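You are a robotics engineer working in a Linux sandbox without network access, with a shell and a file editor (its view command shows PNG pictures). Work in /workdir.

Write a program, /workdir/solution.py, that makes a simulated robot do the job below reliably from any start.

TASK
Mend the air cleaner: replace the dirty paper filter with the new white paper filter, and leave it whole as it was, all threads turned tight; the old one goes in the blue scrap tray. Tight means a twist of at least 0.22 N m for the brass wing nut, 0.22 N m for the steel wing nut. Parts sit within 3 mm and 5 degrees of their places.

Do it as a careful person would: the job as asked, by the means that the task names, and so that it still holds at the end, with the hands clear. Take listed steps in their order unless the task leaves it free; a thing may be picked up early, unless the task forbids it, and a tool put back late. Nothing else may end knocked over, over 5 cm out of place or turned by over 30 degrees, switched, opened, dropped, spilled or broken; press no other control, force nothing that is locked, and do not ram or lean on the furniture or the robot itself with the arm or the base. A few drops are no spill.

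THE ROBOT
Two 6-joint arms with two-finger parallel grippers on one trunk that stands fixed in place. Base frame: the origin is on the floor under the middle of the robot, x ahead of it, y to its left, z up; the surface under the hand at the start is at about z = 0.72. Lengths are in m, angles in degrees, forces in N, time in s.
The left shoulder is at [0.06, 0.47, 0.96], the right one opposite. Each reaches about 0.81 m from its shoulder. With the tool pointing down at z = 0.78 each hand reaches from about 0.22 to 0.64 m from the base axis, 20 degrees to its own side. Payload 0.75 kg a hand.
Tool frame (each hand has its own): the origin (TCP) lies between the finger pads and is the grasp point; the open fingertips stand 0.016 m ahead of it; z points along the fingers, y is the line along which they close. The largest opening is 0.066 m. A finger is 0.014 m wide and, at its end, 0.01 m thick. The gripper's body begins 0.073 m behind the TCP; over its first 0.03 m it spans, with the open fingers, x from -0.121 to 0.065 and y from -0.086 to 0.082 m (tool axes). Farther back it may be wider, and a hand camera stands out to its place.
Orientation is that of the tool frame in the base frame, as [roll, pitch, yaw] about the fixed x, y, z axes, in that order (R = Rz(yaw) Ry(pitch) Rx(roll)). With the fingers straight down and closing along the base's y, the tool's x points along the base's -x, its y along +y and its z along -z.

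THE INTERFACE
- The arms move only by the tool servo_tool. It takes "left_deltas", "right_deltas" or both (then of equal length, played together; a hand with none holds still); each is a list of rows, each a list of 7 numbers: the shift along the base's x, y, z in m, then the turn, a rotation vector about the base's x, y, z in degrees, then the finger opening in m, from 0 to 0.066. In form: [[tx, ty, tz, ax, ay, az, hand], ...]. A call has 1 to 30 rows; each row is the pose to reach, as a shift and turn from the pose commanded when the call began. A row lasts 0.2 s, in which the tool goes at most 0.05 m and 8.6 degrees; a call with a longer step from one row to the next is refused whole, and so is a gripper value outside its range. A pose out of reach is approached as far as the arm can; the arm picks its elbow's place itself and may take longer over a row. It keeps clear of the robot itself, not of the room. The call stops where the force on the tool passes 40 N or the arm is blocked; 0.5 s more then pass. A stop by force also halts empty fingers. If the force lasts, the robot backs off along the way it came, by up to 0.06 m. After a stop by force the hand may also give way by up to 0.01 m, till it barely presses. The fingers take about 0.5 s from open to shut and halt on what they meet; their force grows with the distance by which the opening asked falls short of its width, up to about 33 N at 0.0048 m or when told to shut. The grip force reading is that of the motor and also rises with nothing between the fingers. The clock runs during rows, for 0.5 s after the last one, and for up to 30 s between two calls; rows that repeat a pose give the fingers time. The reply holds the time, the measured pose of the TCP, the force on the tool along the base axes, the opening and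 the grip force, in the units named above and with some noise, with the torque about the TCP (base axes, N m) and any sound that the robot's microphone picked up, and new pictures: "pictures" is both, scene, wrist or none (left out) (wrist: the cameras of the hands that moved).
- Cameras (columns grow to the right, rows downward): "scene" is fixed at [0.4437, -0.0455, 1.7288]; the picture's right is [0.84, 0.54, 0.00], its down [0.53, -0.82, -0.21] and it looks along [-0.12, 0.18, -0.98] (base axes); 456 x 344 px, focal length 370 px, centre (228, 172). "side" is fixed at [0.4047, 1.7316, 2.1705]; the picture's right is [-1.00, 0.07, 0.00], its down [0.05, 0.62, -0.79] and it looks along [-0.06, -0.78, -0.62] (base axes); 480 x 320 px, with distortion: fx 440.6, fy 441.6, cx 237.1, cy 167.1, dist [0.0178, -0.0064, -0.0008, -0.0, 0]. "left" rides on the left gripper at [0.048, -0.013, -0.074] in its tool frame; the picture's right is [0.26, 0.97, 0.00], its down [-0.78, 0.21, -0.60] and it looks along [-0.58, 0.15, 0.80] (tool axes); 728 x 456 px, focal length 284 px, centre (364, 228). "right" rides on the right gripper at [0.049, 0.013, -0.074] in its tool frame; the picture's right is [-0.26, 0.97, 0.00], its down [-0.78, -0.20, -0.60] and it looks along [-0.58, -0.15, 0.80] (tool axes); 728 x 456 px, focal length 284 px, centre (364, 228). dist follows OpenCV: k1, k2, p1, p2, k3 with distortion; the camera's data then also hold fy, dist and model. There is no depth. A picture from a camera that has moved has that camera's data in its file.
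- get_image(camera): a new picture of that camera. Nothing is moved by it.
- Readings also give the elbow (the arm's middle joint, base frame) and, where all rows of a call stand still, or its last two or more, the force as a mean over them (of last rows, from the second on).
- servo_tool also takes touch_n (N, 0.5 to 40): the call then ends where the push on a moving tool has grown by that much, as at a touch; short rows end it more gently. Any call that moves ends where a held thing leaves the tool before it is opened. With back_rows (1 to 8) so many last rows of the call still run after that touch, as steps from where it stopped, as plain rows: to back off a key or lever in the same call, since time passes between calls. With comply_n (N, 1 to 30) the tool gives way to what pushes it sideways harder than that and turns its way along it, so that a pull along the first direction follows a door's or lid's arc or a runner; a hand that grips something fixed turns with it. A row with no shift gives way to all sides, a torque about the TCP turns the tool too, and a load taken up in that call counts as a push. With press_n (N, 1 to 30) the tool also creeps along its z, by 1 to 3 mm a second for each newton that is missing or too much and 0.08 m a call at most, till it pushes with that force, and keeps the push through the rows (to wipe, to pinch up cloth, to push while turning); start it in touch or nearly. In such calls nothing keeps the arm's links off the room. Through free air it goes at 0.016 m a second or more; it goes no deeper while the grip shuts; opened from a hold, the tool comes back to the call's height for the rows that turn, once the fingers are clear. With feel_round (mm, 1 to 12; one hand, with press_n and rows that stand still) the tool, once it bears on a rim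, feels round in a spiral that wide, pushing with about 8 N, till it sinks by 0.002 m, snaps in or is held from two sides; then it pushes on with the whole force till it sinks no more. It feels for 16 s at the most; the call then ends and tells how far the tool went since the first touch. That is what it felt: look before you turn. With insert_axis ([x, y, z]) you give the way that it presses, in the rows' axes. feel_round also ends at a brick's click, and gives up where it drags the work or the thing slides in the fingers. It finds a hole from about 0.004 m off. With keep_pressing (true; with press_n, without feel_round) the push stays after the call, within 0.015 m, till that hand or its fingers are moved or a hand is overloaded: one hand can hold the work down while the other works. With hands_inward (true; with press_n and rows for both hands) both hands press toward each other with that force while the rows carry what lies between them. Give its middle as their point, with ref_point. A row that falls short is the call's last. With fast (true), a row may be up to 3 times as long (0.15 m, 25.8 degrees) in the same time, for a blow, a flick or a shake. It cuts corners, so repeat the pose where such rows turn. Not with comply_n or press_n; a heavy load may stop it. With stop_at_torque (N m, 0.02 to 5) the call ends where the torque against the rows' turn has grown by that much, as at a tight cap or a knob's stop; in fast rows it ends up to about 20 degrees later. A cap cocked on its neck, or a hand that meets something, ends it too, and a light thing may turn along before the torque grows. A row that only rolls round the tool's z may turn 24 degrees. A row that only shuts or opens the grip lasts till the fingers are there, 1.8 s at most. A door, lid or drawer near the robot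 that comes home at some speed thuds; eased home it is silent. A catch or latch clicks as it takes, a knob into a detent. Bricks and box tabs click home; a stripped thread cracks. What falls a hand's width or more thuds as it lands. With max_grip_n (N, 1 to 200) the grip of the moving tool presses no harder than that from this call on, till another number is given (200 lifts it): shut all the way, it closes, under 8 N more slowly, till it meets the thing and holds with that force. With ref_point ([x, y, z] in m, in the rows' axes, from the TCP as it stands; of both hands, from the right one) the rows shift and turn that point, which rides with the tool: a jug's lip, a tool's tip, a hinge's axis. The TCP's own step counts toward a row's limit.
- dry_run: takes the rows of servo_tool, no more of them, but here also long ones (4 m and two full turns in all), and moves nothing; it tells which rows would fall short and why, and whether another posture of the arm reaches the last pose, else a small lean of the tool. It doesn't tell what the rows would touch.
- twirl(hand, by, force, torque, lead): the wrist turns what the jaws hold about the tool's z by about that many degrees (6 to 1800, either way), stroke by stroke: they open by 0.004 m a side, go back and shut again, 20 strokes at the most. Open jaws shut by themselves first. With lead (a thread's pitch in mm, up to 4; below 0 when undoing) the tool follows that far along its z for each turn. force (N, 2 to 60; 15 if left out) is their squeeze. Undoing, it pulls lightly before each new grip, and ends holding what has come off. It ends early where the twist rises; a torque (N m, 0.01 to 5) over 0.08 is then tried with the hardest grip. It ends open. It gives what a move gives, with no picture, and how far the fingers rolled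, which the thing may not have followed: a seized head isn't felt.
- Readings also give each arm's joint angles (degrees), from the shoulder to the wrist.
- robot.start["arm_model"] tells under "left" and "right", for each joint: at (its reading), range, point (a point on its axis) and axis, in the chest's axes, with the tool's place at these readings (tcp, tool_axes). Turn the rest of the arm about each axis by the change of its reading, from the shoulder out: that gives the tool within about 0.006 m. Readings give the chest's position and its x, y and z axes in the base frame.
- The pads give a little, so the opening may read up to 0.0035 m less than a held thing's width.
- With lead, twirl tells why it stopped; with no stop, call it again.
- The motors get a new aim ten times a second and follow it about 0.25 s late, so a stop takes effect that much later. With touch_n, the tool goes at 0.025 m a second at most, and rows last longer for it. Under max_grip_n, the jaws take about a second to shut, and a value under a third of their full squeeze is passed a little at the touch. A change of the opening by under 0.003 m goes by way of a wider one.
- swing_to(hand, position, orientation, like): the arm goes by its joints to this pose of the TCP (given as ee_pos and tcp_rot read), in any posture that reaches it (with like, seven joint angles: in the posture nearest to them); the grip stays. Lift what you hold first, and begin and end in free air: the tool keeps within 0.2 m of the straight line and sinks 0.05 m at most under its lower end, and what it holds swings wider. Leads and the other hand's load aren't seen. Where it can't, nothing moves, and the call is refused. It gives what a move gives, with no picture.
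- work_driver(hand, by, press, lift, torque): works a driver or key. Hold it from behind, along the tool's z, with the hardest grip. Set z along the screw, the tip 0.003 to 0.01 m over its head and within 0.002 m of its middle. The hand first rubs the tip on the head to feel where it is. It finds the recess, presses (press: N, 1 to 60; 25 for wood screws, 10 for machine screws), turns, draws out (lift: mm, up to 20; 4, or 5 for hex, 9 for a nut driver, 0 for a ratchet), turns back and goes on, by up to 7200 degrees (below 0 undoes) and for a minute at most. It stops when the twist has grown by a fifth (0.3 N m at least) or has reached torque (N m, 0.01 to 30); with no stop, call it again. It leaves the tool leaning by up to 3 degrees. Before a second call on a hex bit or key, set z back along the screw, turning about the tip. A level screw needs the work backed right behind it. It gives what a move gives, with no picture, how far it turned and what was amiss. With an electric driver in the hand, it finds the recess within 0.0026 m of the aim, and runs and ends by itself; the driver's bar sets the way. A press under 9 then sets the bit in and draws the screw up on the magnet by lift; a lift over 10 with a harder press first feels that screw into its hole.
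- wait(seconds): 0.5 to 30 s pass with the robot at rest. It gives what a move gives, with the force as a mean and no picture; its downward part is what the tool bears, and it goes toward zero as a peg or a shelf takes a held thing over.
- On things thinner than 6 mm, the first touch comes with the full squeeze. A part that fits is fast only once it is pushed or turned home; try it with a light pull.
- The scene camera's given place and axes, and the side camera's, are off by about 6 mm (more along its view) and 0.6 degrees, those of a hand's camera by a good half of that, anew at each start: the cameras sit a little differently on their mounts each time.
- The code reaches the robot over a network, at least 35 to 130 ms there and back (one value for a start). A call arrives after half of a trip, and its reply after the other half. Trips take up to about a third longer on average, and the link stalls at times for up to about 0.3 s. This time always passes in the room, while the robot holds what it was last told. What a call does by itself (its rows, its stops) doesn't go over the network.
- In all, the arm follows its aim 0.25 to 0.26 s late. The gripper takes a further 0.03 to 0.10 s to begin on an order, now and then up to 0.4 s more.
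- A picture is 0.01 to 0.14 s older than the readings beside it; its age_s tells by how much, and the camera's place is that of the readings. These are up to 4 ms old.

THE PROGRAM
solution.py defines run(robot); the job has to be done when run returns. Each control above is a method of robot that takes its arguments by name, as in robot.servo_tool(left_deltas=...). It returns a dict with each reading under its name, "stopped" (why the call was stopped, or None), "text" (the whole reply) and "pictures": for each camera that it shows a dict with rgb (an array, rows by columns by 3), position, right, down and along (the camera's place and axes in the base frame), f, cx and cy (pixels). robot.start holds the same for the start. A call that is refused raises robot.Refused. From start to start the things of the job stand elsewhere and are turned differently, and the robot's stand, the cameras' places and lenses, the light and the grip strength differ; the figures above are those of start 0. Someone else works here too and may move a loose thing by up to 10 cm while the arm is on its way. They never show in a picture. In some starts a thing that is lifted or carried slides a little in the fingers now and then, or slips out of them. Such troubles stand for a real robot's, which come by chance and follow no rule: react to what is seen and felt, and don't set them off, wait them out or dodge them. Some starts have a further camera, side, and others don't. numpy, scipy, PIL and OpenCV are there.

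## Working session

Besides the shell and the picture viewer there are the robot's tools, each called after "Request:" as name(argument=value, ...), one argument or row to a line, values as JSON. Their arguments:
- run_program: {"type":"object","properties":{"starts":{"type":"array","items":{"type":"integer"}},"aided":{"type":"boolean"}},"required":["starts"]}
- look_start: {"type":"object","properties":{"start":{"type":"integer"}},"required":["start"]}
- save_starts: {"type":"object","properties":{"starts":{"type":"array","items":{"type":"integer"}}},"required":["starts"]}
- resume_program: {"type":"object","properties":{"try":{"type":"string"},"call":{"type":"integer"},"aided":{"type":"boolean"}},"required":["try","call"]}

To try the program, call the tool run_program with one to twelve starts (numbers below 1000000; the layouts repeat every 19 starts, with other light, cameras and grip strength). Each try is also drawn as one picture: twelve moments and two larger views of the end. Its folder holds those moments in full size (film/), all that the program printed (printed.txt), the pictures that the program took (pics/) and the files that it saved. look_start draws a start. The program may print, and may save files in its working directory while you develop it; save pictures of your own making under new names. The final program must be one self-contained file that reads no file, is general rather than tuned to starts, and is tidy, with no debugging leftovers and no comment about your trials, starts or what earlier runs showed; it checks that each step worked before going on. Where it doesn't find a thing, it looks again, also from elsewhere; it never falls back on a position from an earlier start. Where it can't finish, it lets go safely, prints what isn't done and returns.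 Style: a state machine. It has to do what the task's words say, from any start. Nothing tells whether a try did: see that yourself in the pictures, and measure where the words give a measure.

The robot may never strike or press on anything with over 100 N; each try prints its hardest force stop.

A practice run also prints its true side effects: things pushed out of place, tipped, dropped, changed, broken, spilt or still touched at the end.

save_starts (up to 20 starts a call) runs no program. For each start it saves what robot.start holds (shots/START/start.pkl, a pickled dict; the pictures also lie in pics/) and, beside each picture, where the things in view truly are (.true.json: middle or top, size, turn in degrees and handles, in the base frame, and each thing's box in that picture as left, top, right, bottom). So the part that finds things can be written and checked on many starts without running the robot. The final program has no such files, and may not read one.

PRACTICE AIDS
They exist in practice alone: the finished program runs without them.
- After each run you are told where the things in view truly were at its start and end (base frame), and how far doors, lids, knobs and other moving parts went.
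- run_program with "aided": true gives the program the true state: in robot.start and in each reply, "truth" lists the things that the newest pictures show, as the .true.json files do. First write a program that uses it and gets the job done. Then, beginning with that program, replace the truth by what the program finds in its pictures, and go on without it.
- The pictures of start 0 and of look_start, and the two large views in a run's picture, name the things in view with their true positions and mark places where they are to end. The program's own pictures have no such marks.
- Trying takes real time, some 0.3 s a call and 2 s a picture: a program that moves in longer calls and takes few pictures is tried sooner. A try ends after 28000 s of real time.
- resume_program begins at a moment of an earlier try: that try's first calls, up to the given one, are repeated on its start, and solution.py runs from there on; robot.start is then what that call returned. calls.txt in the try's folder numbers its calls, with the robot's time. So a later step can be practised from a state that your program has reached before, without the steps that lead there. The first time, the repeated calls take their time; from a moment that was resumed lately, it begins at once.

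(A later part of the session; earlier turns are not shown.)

Request:
run_program(
  starts=[0,1,2,5,6,9,12,13,14,15,17,18],
  aided=true,
)

```text
start 0: the program ran to its end; ended at 36 s after 12 calls; force stops 0; side effects: none; picture: runs/026_start0/film.png
truly, at the start (base frame, m): white paper filter middle [0.397, 0.321, 0.75], turned -51.0 degrees; air cleaner cover middle [0.405, 0.05, 0.837], turned -90.0 degrees; steel wing nut middle [0.405, 0.05, 0.897], turned -90.0 degrees; scrap top [0.4, -0.15, 0.724], turned -90.0 degrees; air cleaner base middle [0.405, 0.05, 0.81], turned -90.0 degrees; blue scrap tray middle [0.4, -0.15, 0.735], turned -90.0 degrees
truly, at the end (base frame, m): white paper filter middle [0.397, 0.321, 0.75], turned -51.0 degrees; air cleaner cover middle [0.405, 0.05, 0.837], turned -90.0 degrees; steel wing nut middle [0.405, 0.05, 0.897], turned -90.0 degrees; scrap top [0.4, -0.15, 0.724], turned -90.0 degrees; microfibre cloth middle [0.44, -0.471, 0.723]; air cleaner base middle [0.405, 0.05, 0.81], turned -90.0 degrees
== 0 SURVEY  sim 0 real 0
 5 inspect ok site [415.1  41.6 719.8] y-92.8 sag [-0.9 -1.7  0. ] cover[ 0.2 -0.1 65.9] steel[ -0.   -0.1 168. ]  [0.76, 0.46, 0.51, 0.42, 0.41, 0.4, 1.0, 0.8, 0.89, 0.9, 0.86, 0.87]
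        T steel@[0 0] z168 t0 y-90.0 | cover@[0 0] z66 t0 | white [397 321] z0 t0 | base [0.405, 0.05] y-90.0
 10 inspect ok site [401.2  49.2 718.9] y-92.3 sag [-1.6 -0.   0. ] cover[ 0.3 -0.2 65.8] steel[ -0.1  -0.1 168.2]  [1.0, 0.78, 0.87, 0.89, 0.84, 0.92]
        T steel@[0 0] z168 t0 y-90.0 | cover@[0 0] z66 t0 | white [397 321] z0 t0 | base [0.405, 0.05] y-90.0
== 12 CHOOSE  sim 36 real 73
CHOOSE: no hand can take the dirty filter between the cleaner and the bench

start 1: the program ran to its end; ended at 31 s after 12 calls; force stops 0; side effects: none; picture: runs/026_start1/film.png
truly, at the start (base frame, m): white paper filter middle [0.279, 0.331, 0.75], turned -74.0 degrees; air cleaner cover middle [0.255, 0.15, 0.837], turned -90.0 degrees; steel wing nut middle [0.255, 0.15, 0.897], turned -90.0 degrees; scrap top [0.25, -0.05, 0.724], turned -90.0 degrees; nut driver middle [0.54, -0.4, 0.735], turned -92.0 degrees; microfibre cloth middle [0.291, -0.371, 0.723]; tape measure middle [0.56, -0.59, 0.753], turned -80.0 degrees; cross screwdriver middle [0.61, -0.41, 0.735], turned -87.0 degrees; torch middle [0.495, -0.18, 0.742], turned -90.0 degrees; air cleaner base middle [0.255, 0.15, 0.81], turned -90.0 degrees
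truly, at the end (base frame, m): white paper filter middle [0.279, 0.331, 0.75], turned -74.0 degrees; air cleaner cover middle [0.255, 0.15, 0.837], turned -90.0 degrees; steel wing nut middle [0.255, 0.15, 0.897], turned -90.0 degrees; scrap top [0.25, -0.05, 0.724], turned -90.0 degrees; microfibre cloth middle [0.291, -0.371, 0.723]; tape measure middle [0.56, -0.59, 0.753], turned -80.0 degrees; air cleaner base middle [0.255, 0.15, 0.81], turned -90.0 degrees; nut driver middle [0.54, -0.4, 0.735], turned -92.0 degrees
== 0 SURVEY  sim 0 real 0
 5 inspect ok site [260.1 145.1 723. ] y-91.6 sag [-1.7  0.4  0. ] cover[ 0.2 -0.1 66. ] steel[ -0.1  -0.  168.1]  [0.73, 0.51, 0.5, 0.54, 0.51, 0.46, 0.99, 0.9, 0.9, 0.89, 0.89, 0.94]
        T steel@[0 0] z168 t0 y-90.0 | cover@[0 0] z66 t0 | white [279 331] z0 t0 | base [0.255, 0.15] y-90.0
 10 inspect ok site [258.8 159.9 720.3] y-89.0 sag [ 1.6 -3.5  0. ] cover[ 0.2 -0.4 65.8] steel[ -0.1  -0.  168.2]  [0.99, 0.63, 0.87, 0.89, 0.83, 0.87]
        T steel@[0 0] z168 t0 y-90.0 | cover@[0 0] z66 t0 | white [279 331] z0 t0 | base [0.255, 0.15] y-90.0
== 12 CHOOSE  sim 31 real 68
   plan left lean 0 heading -57 spot [0.4  0.16 0.72] -12

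start 2: the program ran to its end; ended at 31 s after 12 calls; force stops 0; side effects: none; picture: runs/026_start2/film.png
truly, at the start (base frame, m): white paper filter middle [0.438, 0.138, 0.75], turned 160.0 degrees; air cleaner cover middle [0.305, 0.1, 0.837], turned -90.0 degrees; steel wing nut middle [0.305, 0.1, 0.897], turned -90.0 degrees; scrap top [0.3, -0.1, 0.724], turned -90.0 degrees; blue scrap tray middle [0.3, -0.1, 0.735], turned -90.0 degrees; air cleaner base middle [0.305, 0.1, 0.81], turned -90.0 degrees; torch middle [0.545, -0.23, 0.742], turned -90.0 degrees
truly, at the end (base frame, m): white paper filter middle [0.438, 0.138, 0.75], turned 160.0 degrees; air cleaner cover middle [0.305, 0.1, 0.837], turned -90.0 degrees; steel wing nut middle [0.305, 0.1, 0.897], turned -90.0 degrees; scrap top [0.3, -0.1, 0.724], turned -90.0 degrees; microfibre cloth middle [0.341, -0.421, 0.723]; air cleaner base middle [0.305, 0.1, 0.81], turned -90.0 degrees; nut driver middle [0.59, -0.45, 0.735], turned -92.0 degrees
== 0 SURVEY  sim 0 real 0
 5 inspect ok site [297.9 102.2 719.8] y-88.2 sag [-0.8  1.4  0. ] cover[ 0.2 -0.1 66.1] steel[ -0.1  -0.  168.1]  [0.84, 1.0, 0.87, 0.89, 0.92, 0.85, 0.96]
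        T steel@[0 0] z168 t0 y-90.0 | cover@[0 0] z66 t0 | white [438 138] z0 t0 | base [0.305, 0.1] y-90.0
 10 inspect ok site [309.   97.  720.3] y-86.8 sag [2.1 2.6 0. ] cover[-0.1 -0.1 66. ] steel[ -0.   -0.2 168.3]  [0.99, 0.77, 0.87, 0.87, 0.87, 0.91]
        T steel@[0 0] z168 t0 y-90.0 | cover@[0 0] z66 t0 | white [438 138] z0 t0 | base [0.305, 0.1] y-90.0
== 12 CHOOSE  sim 31 real 65
CHOOSE: no hand can take the dirty filter between the cleaner and the bench

start 5: the program ran to its end; ended at 28 s after 12 calls; force stops 0; side effects: none; picture: runs/026_start5/film.png
truly, at the start (base frame, m): white paper filter middle [0.347, 0.319, 0.75], turned 40.0 degrees; air cleaner cover middle [0.355, 0.15, 0.837], turned -90.0 degrees; steel wing nut middle [0.355, 0.15, 0.897], turned -90.0 degrees; scrap top [0.35, -0.05, 0.724], turned -90.0 degrees; blue scrap tray middle [0.35, -0.05, 0.735], turned -90.0 degrees; air cleaner base middle [0.355, 0.15, 0.81], turned -90.0 degrees
truly, at the end (base frame, m): white paper filter middle [0.347, 0.319, 0.75], turned 40.0 degrees; air cleaner cover middle [0.355, 0.15, 0.837], turned -90.0 degrees; steel wing nut middle [0.355, 0.15, 0.897], turned -90.0 degrees; scrap top [0.35, -0.05, 0.724], turned -90.0 degrees; microfibre cloth middle [0.391, -0.371, 0.723]; air cleaner base middle [0.355, 0.15, 0.81], turned -90.0 degrees
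== 0 SURVEY  sim 0 real 0
 5 inspect ok site [349.9 149.2 718.1] y-87.4 sag [ 1.3 -0.3  0. ] cover[ 0.1 -0.2 66. ] steel[ -0.   -0.1 168.2]  [0.81, 1.0, 0.81, 0.87, 0.88, 0.84, 0.93]
        T steel@[0 0] z168 t0 y-90.0 | cover@[0 0] z66 t0 | white [347 319] z0 t0 | base [0.355, 0.15] y-90.0
 10 inspect ok site [350.3 148.3 719. ] y-92.6 sag [-1.9  1.4  0. ] cover[-0.  -0.3 66.1] steel[  0.   -0.2 168.1]  [1.0, 0.84, 0.9, 0.92, 0.88, 0.93]
        T steel@[0 0] z168 t0 y-90.0 | cover@[0 0] z66 t0 | white [347 319] z0 t0 | base [0.355, 0.15] y-90.0
== 12 CHOOSE  sim 28 real 46
CHOOSE: no hand can take the dirty filter between the cleaner and the bench

start 6: the program ran to its end; ended at 36 s after 12 calls; force stops 0; side effects: none; picture: runs/026_start6/film.png
truly, at the start (base frame, m): white paper filter middle [0.361, 0.213, 0.75], turned -24.0 degrees; air cleaner cover middle [0.405, -0.05, 0.837], turned -90.0 degrees; steel wing nut middle [0.405, -0.05, 0.897], turned -90.0 degrees; scrap top [0.4, -0.25, 0.724], turned -90.0 degrees; air cleaner base middle [0.405, -0.05, 0.81], turned -90.0 degrees; blue scrap tray middle [0.4, -0.25, 0.735], turned -90.0 degrees
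truly, at the end (base frame, m): white paper filter middle [0.361, 0.213, 0.75], turned -24.0 degrees; air cleaner cover middle [0.405, -0.05, 0.837], turned -90.0 degrees; steel wing nut middle [0.405, -0.05, 0.897], turned -90.0 degrees; scrap top [0.4, -0.25, 0.724], turned -90.0 degrees; microfibre cloth middle [0.441, -0.571, 0.723]; air cleaner base middle [0.405, -0.05, 0.81], turned -90.0 degrees
== 0 SURVEY  sim 0 real 0
 5 inspect ok site [410.1 -56.  720.9] y-91.0 sag [ 0.2 -1.7  0. ] cover[ 0.1 -0.2 66.2] steel[ -0.1  -0.  168. ]  [0.79, 0.42, 0.47, 0.32, 0.3, 0.7, 1.0, 0.8, 0.92, 0.96, 0.87, 0.96]
        T steel@[0 0] z168 t0 y-90.0 | cover@[0 0] z66 t0 | white [361 213] z0 t0 | base [0.405, -0.05] y-90.0
 10 inspect ok site [407.2 -46.5 721.5] y-88.4 sag [2.6 0.1 0. ] cover[-0.2 -0.2 66. ] steel[ -0.1  -0.1 168.2]  [1.0, 0.8, 0.88, 0.87, 0.87, 0.91]
        T steel@[0 0] z168 t0 y-90.0 | cover@[0 0] z66 t0 | white [361 213] z0 t0 | base [0.405, -0.05] y-90.0
== 12 CHOOSE  sim 36 real 79
CHOOSE: no hand can take the dirty filter between the cleaner and the bench

start 9: the program ran to its end; ended at 29 s after 12 calls; force stops 0; side effects: none; picture: runs/026_start9/film.png
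truly, at the start (base frame, m): white paper filter middle [0.396, 0.347, 0.75], turned 94.0 degrees; air cleaner cover middle [0.405, 0.15, 0.837], turned -90.0 degrees; steel wing nut middle [0.405, 0.15, 0.897], turned -90.0 degrees; scrap top [0.4, -0.05, 0.724], turned -90.0 degrees; blue scrap tray middle [0.4, -0.05, 0.735], turned -90.0 degrees; air cleaner base middle [0.405, 0.15, 0.81], turned -90.0 degrees; torch middle [0.645, -0.18, 0.742], turned -90.0 degrees
truly, at the end (base frame, m): white paper filter middle [0.396, 0.347, 0.75], turned 94.0 degrees; air cleaner cover middle [0.405, 0.15, 0.837], turned -90.0 degrees; steel wing nut middle [0.405, 0.15, 0.897], turned -90.0 degrees; scrap top [0.4, -0.05, 0.724], turned -90.0 degrees; microfibre cloth middle [0.44, -0.371, 0.723]; air cleaner base middle [0.405, 0.15, 0.81], turned -90.0 degrees
== 0 SURVEY  sim 0 real 0
 5 inspect ok site [396.6 161.  719.5] y-87.6 sag [2.8 3.6 0. ] cover[ 0.4 -0.1 66. ] steel[ -0.1  -0.  168.1]  [0.88, 1.0, 0.72, 0.87, 0.85, 0.85, 0.91]
        T steel@[0 0] z168 t0 y-90.0 | cover@[0 0] z66 t0 | white [396 347] z0 t0 | base [0.405, 0.15] y-90.0
 10 inspect ok site [402.9 151.2 720.6] y-91.4 sag [-1.5 -0.3  0. ] cover[-0.1 -0.1 66. ] steel[ -0.1  -0.1 168.2]  [1.0, 0.89, 0.91, 0.89, 0.9, 0.94]
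        T steel@[0 0] z168 t0 y-90.0 | cover@[0 0] z66 t0 | white [396 347] z0 t0 | base [0.405, 0.15] y-90.0
== 12 CHOOSE  sim 29 real 60
CHOOSE: no hand can take the dirty filter between the cleaner and the bench

start 12: the program ran to its end; ended at 37 s after 12 calls; force stops 0; side effects: none; picture: runs/026_start12/film.png
truly, at the start (base frame, m): white paper filter middle [0.493, 0.135, 0.75], turned 88.0 degrees; air cleaner cover middle [0.355, 0.05, 0.837], turned -90.0 degrees; steel wing nut middle [0.355, 0.05, 0.897], turned -90.0 degrees; scrap top [0.35, -0.15, 0.724], turned -90.0 degrees; air cleaner base middle [0.355, 0.05, 0.81], turned -90.0 degrees; blue scrap tray middle [0.35, -0.15, 0.735], turned -90.0 degrees; torch middle [0.595, -0.28, 0.742], turned -90.0 degrees
truly, at the end (base frame, m): white paper filter middle [0.493, 0.135, 0.75], turned 88.0 degrees; air cleaner cover middle [0.355, 0.05, 0.837], turned -90.0 degrees; steel wing nut middle [0.355, 0.05, 0.897], turned -90.0 degrees; scrap top [0.35, -0.15, 0.724], turned -90.0 degrees; microfibre cloth middle [0.391, -0.471, 0.723]; air cleaner base middle [0.355, 0.05, 0.81], turned -90.0 degrees
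== 0 SURVEY  sim 0 real 0
 5 inspect ok site [353.3  46.3 716.8] y-87.4 sag [ 2.5 -1.3  0. ] cover[ 0.  -0.3 66. ] steel[ -0.   -0.1 168.2]  [0.76, 0.36, 0.62, 0.38, 0.54, 0.37, 0.97, 0.73, 0.88, 0.92, 0.85, 0.94]
        T steel@[0 0] z168 t0 y-90.0 | cover@[0 0] z66 t0 | white [493 135] z0 t0 | base [0.355, 0.05] y-90.0
 10 inspect ok site [355.9  50.3 721.8] y-88.5 sag [2.4 1.  0. ] cover[ 0.1 -0.2 65.8] steel[ -0.2  -0.  168.4]  [1.0, 0.77, 0.87, 0.87, 0.83, 0.88]
        T steel@[0 0] z168 t0 y-90.0 | cover@[0 0] z66 t0 | white [493 135] z0 t0 | base [0.355, 0.05] y-90.0
== 12 CHOOSE  sim 37 real 78
CHOOSE: no hand can take the dirty filter between the cleaner and the bench

start 13: the program ran to its end; ended at 31 s after 12 calls; force stops 0; side effects: none; picture: runs/026_start13/film.png
truly, at the start (base frame, m): white paper filter middle [0.363, 0.135, 0.75], turned 26.0 degrees; air cleaner cover middle [0.428, -0.067, 0.837], turned -45.0 degrees; steel wing nut middle [0.428, -0.067, 0.897], turned -45.0 degrees; scrap top [0.566, -0.212, 0.724], turned -45.0 degrees; air cleaner base middle [0.428, -0.067, 0.81], turned -45.0 degrees
truly, at the end (base frame, m): white paper filter middle [0.363, 0.135, 0.75], turned 26.0 degrees; air cleaner cover middle [0.428, -0.067, 0.837], turned -45.0 degrees; steel wing nut middle [0.428, -0.067, 0.897], turned -45.0 degrees; scrap top [0.566, -0.212, 0.724], turned -45.0 degrees; air cleaner base middle [0.428, -0.067, 0.81], turned -45.0 degrees
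truly, parts that move: pliers jaw turns from 0 (shut) to 32 (open) degrees: 0 at the start, 0 to 0 on the way, 0 at the end
== 0 SURVEY  sim 0 real 0
 5 inspect ok site [426.9 -72.6 719.6] y-43.9 sag [-1.9 -1.9  0. ] cover[ 0.1 -0.2 65.8] steel[ -0.   -0.1 168.1]  [0.86, 1.0, 0.83, 0.94, 0.94, 0.94, 0.9]
        T steel@[0 0] z168 t0 y-45.0 | cover@[0 0] z66 t0 | white [363 135] z0 t0 | base [0.428, -0.067] y-45.0
 10 inspect ok site [430.7 -61.2 721.2] y-43.1 sag [ 4.6 -0.3  0. ] cover[-0.  -0.1 65.8] steel[ -0.    0.1 167.9]  [1.0, 0.76, 0.93, 0.89, 0.96, 0.9]
        T steel@[0 0] z168 t0 y-45.0 | cover@[0 0] z66 t0 | white [363 135] z0 t0 | base [0.428, -0.067] y-45.0
== 12 CHOOSE  sim 31 real 62
CHOOSE: no hand can take the dirty filter between the cleaner and the bench

start 14: the program ran to its end; ended at 29 s after 12 calls; force stops 0; side effects: none; picture: runs/026_start14/film.png
truly, at the start (base frame, m): white paper filter middle [0.472, 0.217, 0.75], turned -150.0 degrees; air cleaner cover middle [0.455, -0.05, 0.837], turned -90.0 degrees; steel wing nut middle [0.455, -0.05, 0.897], turned -90.0 degrees; scrap top [0.45, -0.25, 0.724], turned -90.0 degrees; blue scrap tray middle [0.45, -0.25, 0.735], turned -90.0 degrees; air cleaner base middle [0.455, -0.05, 0.81], turned -90.0 degrees
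truly, at the end (base frame, m): white paper filter middle [0.472, 0.217, 0.75], turned -150.0 degrees; air cleaner cover middle [0.455, -0.05, 0.837], turned -90.0 degrees; steel wing nut middle [0.455, -0.05, 0.897], turned -90.0 degrees; scrap top [0.45, -0.25, 0.724], turned -90.0 degrees; microfibre cloth middle [0.49, -0.571, 0.723]; air cleaner base middle [0.455, -0.05, 0.81], turned -90.0 degrees
== 0 SURVEY  sim 0 real 0
 5 inspect ok site [448.7 -50.1 719.6] y-87.9 sag [-3.2  0.9  0. ] cover[ 0.3  0.2 66.1] steel[  0.1   0.  168.3]  [0.81, 0.97, 0.76, 0.86, 0.87, 0.86, 0.94]
        T steel@[0 0] z168 t0 y-90.0 | cover@[0 0] z66 t0 | white [472 217] z0 t0 | base [0.455, -0.05] y-90.0
 10 inspect ok site [448.7 -55.2 719.3] y-92.0 sag [-1.4  2.   0. ] cover[-0.1 -0.  66.1] steel[  0.1   0.  168. ]  [0.99, 0.77, 0.91, 0.86, 0.91, 0.92]
        T steel@[0 0] z168 t0 y-90.0 | cover@[0 0] z66 t0 | white [472 217] z0 t0 | base [0.455, -0.05] y-90.0
== 12 CHOOSE  sim 29 real 61
CHOOSE: no hand can take the dirty filter between the cleaner and the bench

start 15: the program ran to its end; ended at 31 s after 12 calls; force stops 0; side effects: none; picture: runs/026_start15/film.png
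truly, at the start (base frame, m): white paper filter middle [0.438, 0.326, 0.75], turned 83.0 degrees; air cleaner cover middle [0.455, 0.1, 0.837], turned -90.0 degrees; steel wing nut middle [0.455, 0.1, 0.897], turned -90.0 degrees; scrap top [0.45, -0.1, 0.724], turned -90.0 degrees; air cleaner base middle [0.455, 0.1, 0.81], turned -90.0 degrees; blue scrap tray middle [0.45, -0.1, 0.735], turned -90.0 degrees
truly, at the end (base frame, m): white paper filter middle [0.438, 0.326, 0.75], turned 83.0 degrees; air cleaner cover middle [0.455, 0.1, 0.837], turned -90.0 degrees; steel wing nut middle [0.455, 0.1, 0.897], turned -90.0 degrees; scrap top [0.45, -0.1, 0.724], turned -90.0 degrees; microfibre cloth middle [0.49, -0.421, 0.723]; air cleaner base middle [0.455, 0.1, 0.81], turned -90.0 degrees
== 0 SURVEY  sim 0 real 0
 5 inspect ok site [456.9  98.8 720.4] y-90.2 sag [-0.5  0.8  0. ] cover[ 0.4 -0.2 66. ] steel[ -0.   -0.1 168.1]  [0.88, 1.0, 0.88, 0.85, 0.86, 0.85, 0.88]
        T steel@[0 0] z168 t0 y-90.0 | cover@[0 0] z66 t0 | white [438 326] z0 t0 | base [0.455, 0.1] y-90.0
 10 inspect ok site [445.4 100.7 718.8] y-94.7 sag [-2.7 -0.1  0. ] cover[-0.1 -0.2 66.1] steel[  0.   -0.1 168.3]  [1.0, 0.8, 0.87, 0.88, 0.86, 0.93]
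        T steel@[0 0] z168 t0 y-90.0 | cover@[0 0] z66 t0 | white [438 326] z0 t0 | base [0.455, 0.1] y-90.0
== 12 CHOOSE  sim 31 real 66
   plan left lean 0 heading -44 spot [0.565 0.205 0.72 ] -58

start 17: the program ran to its end; ended at 28 s after 12 calls; force stops 0; side effects: none; picture: runs/026_start17/film.png
truly, at the start (base frame, m): white paper filter middle [0.339, 0.23, 0.75], turned -105.0 degrees; air cleaner cover middle [0.405, 0.0, 0.837], turned -90.0 degrees; steel wing nut middle [0.405, 0.0, 0.897], turned -90.0 degrees; scrap top [0.4, -0.2, 0.724], turned -90.0 degrees; air cleaner base middle [0.405, 0.0, 0.81], turned -90.0 degrees; blue scrap tray middle [0.4, -0.2, 0.735], turned -90.0 degrees
truly, at the end (base frame, m): white paper filter middle [0.339, 0.23, 0.75], turned -105.0 degrees; air cleaner cover middle [0.405, 0.0, 0.837], turned -90.0 degrees; steel wing nut middle [0.405, 0.0, 0.897], turned -90.0 degrees; scrap top [0.4, -0.2, 0.724], turned -90.0 degrees; microfibre cloth middle [0.441, -0.521, 0.723]; air cleaner base middle [0.405, 0.0, 0.81], turned -90.0 degrees
== 0 SURVEY  sim 0 real 0
 5 inspect ok site [407.5  -4.2 719. ] y-91.3 sag [-2.8 -0.3  0. ] cover[ 0.4  0.  66. ] steel[ -0.   -0.1 168.1]  [0.86, 1.0, 0.74, 0.86, 0.83, 0.86, 0.89]
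        T steel@[0 0] z168 t0 y-90.0 | cover@[0 0] z66 t0 | white [339 230] z0 t0 | base [0.405, 0.0] y-90.0
 10 inspect ok site [410.4   0.1 718.3] y-88.7 sag [-2.4  0.4  0. ] cover[ 0.  -0.2 66.2] steel[ -0.   -0.2 168.3]  [1.0, 0.91, 0.9, 0.95, 0.82, 0.94]
        T steel@[0 0] z168 t0 y-90.0 | cover@[0 0] z66 t0 | white [339 230] z0 t0 | base [0.405, 0.0] y-90.0
== 12 CHOOSE  sim 28 real 57
   plan left lean -4 heading -53 spot [0.445 0.16  0.72 ] -24

start 18: the program ran to its end; ended at 28 s after 12 calls; force stops 0; side effects: none; picture: runs/026_start18/film.png
truly, at the start (base frame, m): white paper filter middle [0.534, 0.111, 0.75], turned -100.0 degrees; air cleaner cover middle [0.405, -0.05, 0.837], turned -90.0 degrees; steel wing nut middle [0.405, -0.05, 0.897], turned -90.0 degrees; scrap top [0.4, -0.25, 0.724], turned -90.0 degrees; blue scrap tray middle [0.4, -0.25, 0.735], turned -90.0 degrees; air cleaner base middle [0.405, -0.05, 0.81], turned -90.0 degrees
truly, at the end (base frame, m): white paper filter middle [0.534, 0.111, 0.75], turned -100.0 degrees; air cleaner cover middle [0.405, -0.05, 0.837], turned -90.0 degrees; steel wing nut middle [0.405, -0.05, 0.897], turned -90.0 degrees; scrap top [0.4, -0.25, 0.724], turned -90.0 degrees; microfibre cloth middle [0.44, -0.571, 0.723]; air cleaner base middle [0.405, -0.05, 0.81], turned -90.0 degrees
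== 0 SURVEY  sim 0 real 0
 5 inspect ok site [406.9 -55.9 718.9] y-88.7 sag [ 2.2 -2.3  0. ] cover[ 0.2 -0.2 66.1] steel[ -0.1  -0.1 168.1]  [0.82, 1.0, 0.75, 0.89, 0.92, 0.87, 0.96]
        T steel@[0 0] z168 t0 y-90.0 | cover@[0 0] z66 t0 | white [534 111] z0 t0 | base [0.405, -0.05] y-90.0
 10 inspect ok site [409.8 -44.7 718.8] y-90.3 sag [-3.1 -2.   0. ] cover[ 0.1 -0.3 66. ] steel[ -0.   -0.2 168.3]  [1.0, 0.85, 0.91, 0.94, 0.89, 0.96]
        T steel@[0 0] z168 t0 y-90.0 | cover@[0 0] z66 t0 | white [534 111] z0 t0 | base [0.405, -0.05] y-90.0
== 12 CHOOSE  sim 28 real 56
CHOOSE: no hand can take the dirty filter between the cleaner and the bench
```

```bash
cd /workdir; ls; wc -l src/*.py; cat src/a_base.py src/b_view.py
```

```text
__pycache__
cal_c.py
cal_f.py
cal_n.py
cal_n2.py
cal_n3.py
cal_s.py
chk1.py
chk2.py
dev2.py
devh.py
devlib.py
fin.py
id1.py
id2.py
id3.py
kin.py
lagv.py
last.sh
mk.sh
mont.py
old
ov.py
pics
runs
shots
show.py
solution.py
src
start0
t
tmp
topv.py
vdev.py
x.py
   79 src/a_base.py
  269 src/b_view.py
   52 src/c_fingers.py
  175 src/d_things.py
  239 src/f_arm.py
   75 src/g_eye.py
  143 src/h_world.py
   57 src/i_plan.py
  389 src/j_job.py
 1478 total
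import copy
from collections import Counter
from dataclasses import dataclass
from enum import Enum, auto

import cv2
import numpy as np
from scipy.spatial.transform import Rotation

UP = np.array([0.0, 0.0, 1.0])


# ---------------------------------------------------------------- geometry

def turn(vector):
    """Rotation matrix of a rotation vector in radians."""
    return cv2.Rodrigues(np.asarray(vector, float))[0]


def turn_vector(matrix):
    return Rotation.from_matrix(matrix).as_rotvec()


def about_z(degrees):
    return turn(UP * np.radians(degrees))


def about_y(degrees):
    return turn([0, np.radians(degrees), 0])


def unit(v):
    return v / np.maximum(np.linalg.norm(v, axis=-1, keepdims=True), 1e-12)


def wrap(angle, period=360.0):
    return (angle + period / 2) % period - period / 2


def bearing(v):
    return float(np.degrees(np.arctan2(v[1], v[0])))


def angle_between(a, b):
    return float(np.degrees(np.arccos(np.clip(unit(a) @ unit(b), -1, 1))))


def tilt_onto(a, b):
    """The smallest rotation that takes direction a to direction b."""
    return turn(unit(np.cross(a, b)) * np.radians(angle_between(a, b)))


class Pose:
    def __init__(self, pos=(0, 0, 0), rot=None):
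        self.pos = np.array(pos, float)
        self.rot = np.eye(3) if rot is None else np.array(rot, float)

    def __matmul__(self, other):
        return Pose(self.at(other.pos), self.rot @ other.rot)

    def at(self, points):
        return np.asarray(points, float) @ self.rot.T + self.pos

    def inverse(self):
        return Pose(-self.pos @ self.rot, self.rot.T)

    def shifted(self, step):
        return Pose(self.pos + step, self.rot)

    def turned(self, rot, pivot):
        return Pose(pivot + rot @ (self.pos - pivot), rot @ self.rot)

    @property
    def axis(self):
        return self.rot[:, 2]

    @property
    def yaw(self):
        return bearing(self.rot[:, 0])


# ---------------------------------------------------------------- pictures

SKIN = 0.0002


class View:
    """A picture with its camera's pose. `blind` marks the pixels covered by the robot's own fingers,
    and `screen` is whatever else is known to stand in the way."""

    def __init__(self, picture):
        self.rgb = np.ascontiguousarray(picture["rgb"][:, :, :3]).astype(np.uint8)
        axes = np.array([picture["right"], picture["down"], picture["along"]], float).T
        self.camera = Pose(picture["position"], Rotation.from_matrix(axes).as_matrix())
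        self.focal = np.array([picture["f"], picture.get("fy", picture["f"])], float)
        self.centre = np.array([picture["cx"], picture["cy"]], float) - 0.5
        self.soft = cv2.GaussianBlur(self.rgb.astype(np.float32), (0, 0), 0.7)
        self.blind = np.zeros(self.rgb.shape[:2], np.uint8)
        self.screen = Shape()
        self._slopes = {}

    def behind(self, shape, pose):
        view = copy.copy(self)
        view.screen = self.screen + shape.placed(pose)
        return view

    def project(self, points):
        local = (points - self.camera.pos) @ self.camera.rot
        return local[..., :2] / np.maximum(local[..., 2:], 1e-3) * self.focal + self.centre

    def clear(self, pixels, margin=3):
        rows, cols = self.blind.shape
        x, y = np.round(pixels[..., 0]).astype(int), np.round(pixels[..., 1]).astype(int)
        inside = (x >= margin) & (x < cols - margin) & (y >= margin) & (y < rows - margin)
        return inside & (self.blind[np.clip(y, 0, rows - 1), np.clip(x, 0, cols - 1)] == 0)

    def sample(self, pixels, image=None):
        """Values at a two-dimensional array of pixels."""
        return np.concatenate([cv2.remap(self.soft if image is None else image, rows.astype(np.float32), None,
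                                         cv2.INTER_LINEAR, borderMode=cv2.BORDER_REPLICATE)
                               for rows in np.array_split(pixels, len(pixels) // 30000 + 1)])

    def share(self, points, colour):
        """For sets of points (sets, points, 3), the share of those in view that have a colour."""
        pixels = self.project(points)
        seen = self.clear(pixels, 0)
        return (colour(*np.moveaxis(self.sample(pixels), -1, 0)) & seen).sum(1) / np.maximum(seen.sum(1), 3)

    def edge_field(self, blur):
        """Edge directions as doubled-angle vectors, of length near 1 at any clear edge."""
        if blur not in self._slopes:
            tone = cv2.GaussianBlur(np.log(self.soft + 30), (0, 0), 0.6)
            gx, gy = (cv2.Sobel(tone, cv2.CV_32F, *d, scale=1 / 8) for d in ((1, 0), (0, 1)))
            field = np.dstack([(gx * gx - gy * gy).mean(2), 2 * (gx * gy).mean(2)])
            size = np.linalg.norm(field, axis=2, keepdims=True)
            field = field / (size + 0.06 ** 2) * (self.blind == 0)[:, :, None]
            self._slopes[blur] = cv2.GaussianBlur(field.astype(np.float32), (0, 0), blur)
        return self._slopes[blur]


class Tube:
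    """An upright cylinder, with a bore if one is given. `shows` names the edges that stand out."""

    def __init__(self, radius, low, high, bore=0.0, shows="top foot sides bore"):
        self.radius, self.low, self.high, self.bore, self.shows = radius, low, high, bore, shows.split()

    def edges(self, eye):
        """Points on the edges as seen from the eye, and the edges' directions."""
        rings = {"top": (self.radius, self.high), "foot": (self.radius, self.low),
                 "bore": (self.bore, self.high), "depth": (self.bore, self.low)}
        found = [circle(*rings[name]) for name in self.shows if name in rings and rings[name][0] > 0]
        distance = np.hypot(*eye[:2])
        if "sides" in self.shows and distance > 1.1 * self.radius:
            for side in (-1, 1):
                angle = np.arctan2(eye[1], eye[0]) + side * np.arccos(self.radius / distance)
                foot = self.radius * np.array([np.cos(angle), np.sin(angle), 0])
                found.append(line(foot + UP * self.low, foot + UP * self.high))
        return found

    def hides(self, points, eye):
        ray = eye - points
        rise = np.where(np.abs(ray[:, 2]) < 1e-9, 1e-9, ray[:, 2])
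        ends = np.sort(np.clip((np.array([[self.low + SKIN], [self.high - SKIN]]) - points[:, 2]) / rise, 0, 1), axis=0)
        nearest = -(points[:, :2] * ray[:, :2]).sum(1) / np.maximum((ray[:, :2] ** 2).sum(1), 1e-12)
        shares = np.vstack([ends, np.clip(nearest, *ends)])
        gaps = np.linalg.norm(points[:, :2] + shares[:, :, None] * ray[:, :2], axis=2)
        margin = np.where(shares * np.linalg.norm(ray, axis=1) > 0.012, 0.0008, -SKIN)
        in_bore = np.all(gaps[:2] < self.bore - margin[:2], axis=0) & (self.bore > 0)
        return (ends[1] > ends[0]) & (gaps[2] < self.radius + margin[2]) & ~in_bore


class Slab:
    """A convex polygon, its corners in counter-clockwise order, drawn out between two heights."""

    def __init__(self, corners, low, high):
        corners = np.asarray(corners, float)
        self.bottom, self.top = (np.column_stack([corners, np.full(len(corners), z)]) for z in (low, high))
        self.normals = np.vstack([unit(np.cross(np.roll(self.top, -1, 0) - self.top, UP)), UP, -UP])
        self.offsets = np.r_[(self.normals[:-2] * self.top).sum(1), high, -low]

    def edges(self, eye):
        """Points on the slab's outline as seen from the eye, and the outline's directions."""
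        *sides, top, bottom = self.normals @ eye > self.offsets
        found = []
        for i, side in enumerate(sides):
            for face, corners in ((top, self.top), (bottom, self.bottom)):
                if face != side:
                    found.append(line(corners[i], corners[(i + 1) % len(sides)]))
            if side != sides[i - 1]:
                found.append(line(self.bottom[i], self.top[i]))
        return found

    def hides(self, points, eye):
        outside = points @ self.normals.T - self.offsets + SKIN
        leaving = (eye - points) @ self.normals.T
        shares = -outside / np.where(np.abs(leaving) < 1e-12, 1e-12, leaving)
        return np.where(leaving < 0, shares, 0).max(1).clip(0) < np.where(leaving >= 0, shares, 1).min(1)


def line(a, b, count=None):
    count = count or int(np.clip(np.linalg.norm(b - a) / 0.0017, 2, 14))
    return a + (b - a) * ((np.arange(count) + 0.5) / count)[:, None], np.tile(unit(b - a), (count, 1))


def circle(radius, z, count=None):
    count = count or (16 if radius < 0.0055 else 32 if radius < 0.015 else 64)
    angles = np.linspace(0, 2 * np.pi, count, endpoint=False)
    out = np.column_stack([np.cos(angles), np.sin(angles), 0 * angles])
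    return out * radius + UP * z, np.cross(UP, out)


class Shape:
    """Named solids, each with its pose, that may hide each other."""

    def __init__(self, *pieces):
        self.pieces = [(name, solid, pose[0] if pose else Pose()) for name, solid, *pose in pieces]

    def __add__(self, other):
        return Shape(*self.pieces, *other.pieces)

    def placed(self, pose):
        return Shape(*[(name, solid, pose @ own) for name, solid, own in self.pieces])

    @property
    def names(self):
        return [name for name, _, _ in self.pieces]

    def edges(self, eye, names=None):
        found = [(pose.at(points), along @ pose.rot.T, np.full(len(points), name, object))
                 for name, solid, pose in self.pieces if names is None or name in names
                 for points, along in solid.edges(pose.inverse().at(eye))]
        return [np.concatenate(column) for column in zip(*found)]

    def hides(self, points, eye):
        hidden = np.zeros(len(points), bool)
        for _, solid, pose in self.pieces:
            hidden |= solid.hides(pose.inverse().at(points), pose.inverse().at(eye))
        return hidden


def trace(view, shape, pose, parts=None):
    """A shape's visible edge points in the base frame, their directions, and their solids' names."""
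    eye = pose.inverse().at(view.camera.pos)
    points, along, names = shape.edges(eye, parts)
    keep = ~shape.hides(points, eye) & ~view.screen.hides(pose.at(points), view.camera.pos)
    return pose.at(points[keep]), along[keep] @ pose.rot.T, names[keep]


def picture_normals(view, points, along):
    pixels = view.project(points)
    tangent = unit(view.project(points + along * 1e-4) - pixels)
    return pixels, tangent[..., ::-1] * [1, -1]


def nearest_edges(view, pixels, normals, reach):
    """For each pixel, the distance along its normal to the best edge, and that edge's clearness."""
    t = np.arange(-reach - 1, reach + 1.01, 0.5)
    line = pixels[:, None] + t[None, :, None] * normals[:, None]
    side = (normals[:, ::-1] * [1, -1])[:, None]
    profile = sum(view.sample(line + side * s) for s in (-1.2, 0, 1.2)) / 3
    slope = np.linalg.norm(profile[:, 2:] - profile[:, :-2], axis=2)
    before, here, after = slope[:, :-2], slope[:, 1:-1], slope[:, 2:]
    strength = here / (profile[:, 2:-2].mean(2) + 30)
    score = ((here >= before) & (here > after) & view.clear(line[:, 2:-2], 1)) * strength / (strength + 0.1)
    k = np.argmax(score * np.exp(-0.5 * (t[2:-2] / (0.8 * reach)) ** 2), axis=1)
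    pick = np.arange(len(k)), k
    bend = np.minimum(before[pick] - 2 * here[pick] + after[pick], -1e-6)
    offset = t[2:-2][k] + 0.5 * np.clip(0.5 * (before[pick] - after[pick]) / bend, -1, 1)
    return offset, np.clip(score[pick] * 3 - 0.25, 0, 1)


def fit(view, shape, pose, pivot, shift_sd, turn_sd, reaches=(5, 3, 2, 2), parts=None, prior=None):
    """Moves a shape onto the picture's edges. The spreads (m, degrees; one value or one for each of
    the shape's own axes) say how far it may stray from the prior pose. Returns the pose and, for each
    part, the share of its points that lie on an edge."""
    prior = prior or pose
    spread = np.r_[np.broadcast_to(shift_sd, 3), np.radians(np.broadcast_to(turn_sd, 3))] + 1e-7
    support = {}
    for reach in reaches:
        points, along, names = trace(view, shape, pose, parts)
        pixels, normals = picture_normals(view, points, along)
        seen = view.clear(pixels)
        if seen.sum() < 6:
            return pose, {}
        points, pixels, normals, names = points[seen], pixels[seen], normals[seen], names[seen]
        offset, clearness = nearest_edges(view, pixels, normals, reach)
        arm = points - pose.at(pivot)
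        motions = list(prior.rot.T) + [np.cross(axis, arm) for axis in prior.rot.T]
        slopes = np.column_stack([((view.project(points + m * 1e-5) - pixels) * normals).sum(1) * 1e5
                                  for m in motions])
        strayed = np.r_[(pose.at(pivot) - prior.at(pivot)) @ prior.rot,
                        turn_vector(pose.rot @ prior.rot.T) @ prior.rot]
        step = np.zeros(6)
        for width in np.geomspace(reach, max(0.6, reach / 4), 5):
            weight = clearness / (1 + ((offset - slopes @ step) / width) ** 2) ** 2
            step = np.linalg.solve((slopes.T * weight) @ slopes + np.diag(spread ** -2.0),
                                   (slopes.T * weight) @ offset - strayed / spread ** 2)
        pose = pose.turned(turn(prior.rot @ step[3:]), pose.at(pivot)).shifted(prior.rot @ step[:3])
        good = (np.abs(offset - slopes @ step) < 1.0) & (clearness > 0.2)
        support = {name: float(good[names == name].mean()) for name in set(names)}
        support["all"] = float(good.mean())
    return pose, support


def agreement(view, points, along, blur):
    """How well sets of edge points (sets, points, 3) lie along the picture's edges, one score a set."""
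    pixels, normals = picture_normals(view, points, along)
    doubled = np.stack([normals[..., 0] ** 2 - normals[..., 1] ** 2, 2 * normals[..., 0] * normals[..., 1]], -1)
    return ((view.sample(pixels, view.edge_field(blur)) * doubled).sum(-1) * view.clear(pixels, 0)).mean(1)


def grid(*axes):
    return np.stack(np.meshgrid(*axes, indexing="ij"), -1).reshape(-1, len(axes))


def span(half, step):
    count = int(np.ceil(half / step))
    return np.arange(-count, count + 1) * step


def best_shifts(view, shape, pose, shifts, parts=None, blur=1.5):
    """The shape at each of the shifts, best first, with its score."""
    points, along, _ = trace(view, shape, pose, parts)
    if len(points) == 0:
        return shifts, np.zeros(len(shifts))
    scores = agreement(view, points[None] + shifts[:, None], along[None], blur)
    order = np.argsort(-scores)
    return shifts[order], scores[order]


def sight_shifts(view, point, across, depth, depth_step=0.004):
    """A grid of shifts across and along the line of sight to a point, about two pixels apart."""
    sight = point - view.camera.pos
    step = 2.0 * np.linalg.norm(sight) / view.focal[0]
    axes = tilt_onto(view.camera.axis, sight) @ view.camera.rot
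    return grid(span(across, step), span(across, step), span(depth, depth_step)) @ axes.T


def best_turn(view, shape, pose, pivot, degrees, parts, blur=1.5):
    """The pose, turned about the pivot by up to so many degrees, in which the parts fit best."""
    points, along, _ = trace(view, shape, pose, parts)
    if len(points) == 0:
        return pose
    centre = pose.at(pivot)
    vectors = np.radians(grid(span(degrees, 0.7), span(degrees, 0.7), span(degrees, 1.5))) @ pose.rot.T
    turns = Rotation.from_rotvec(vectors).as_matrix().transpose(0, 2, 1)
    scores = agreement(view, (points - centre) @ turns + centre, along @ turns, blur)
    return pose.turned(turns[np.argmax(scores)].T, centre)
```

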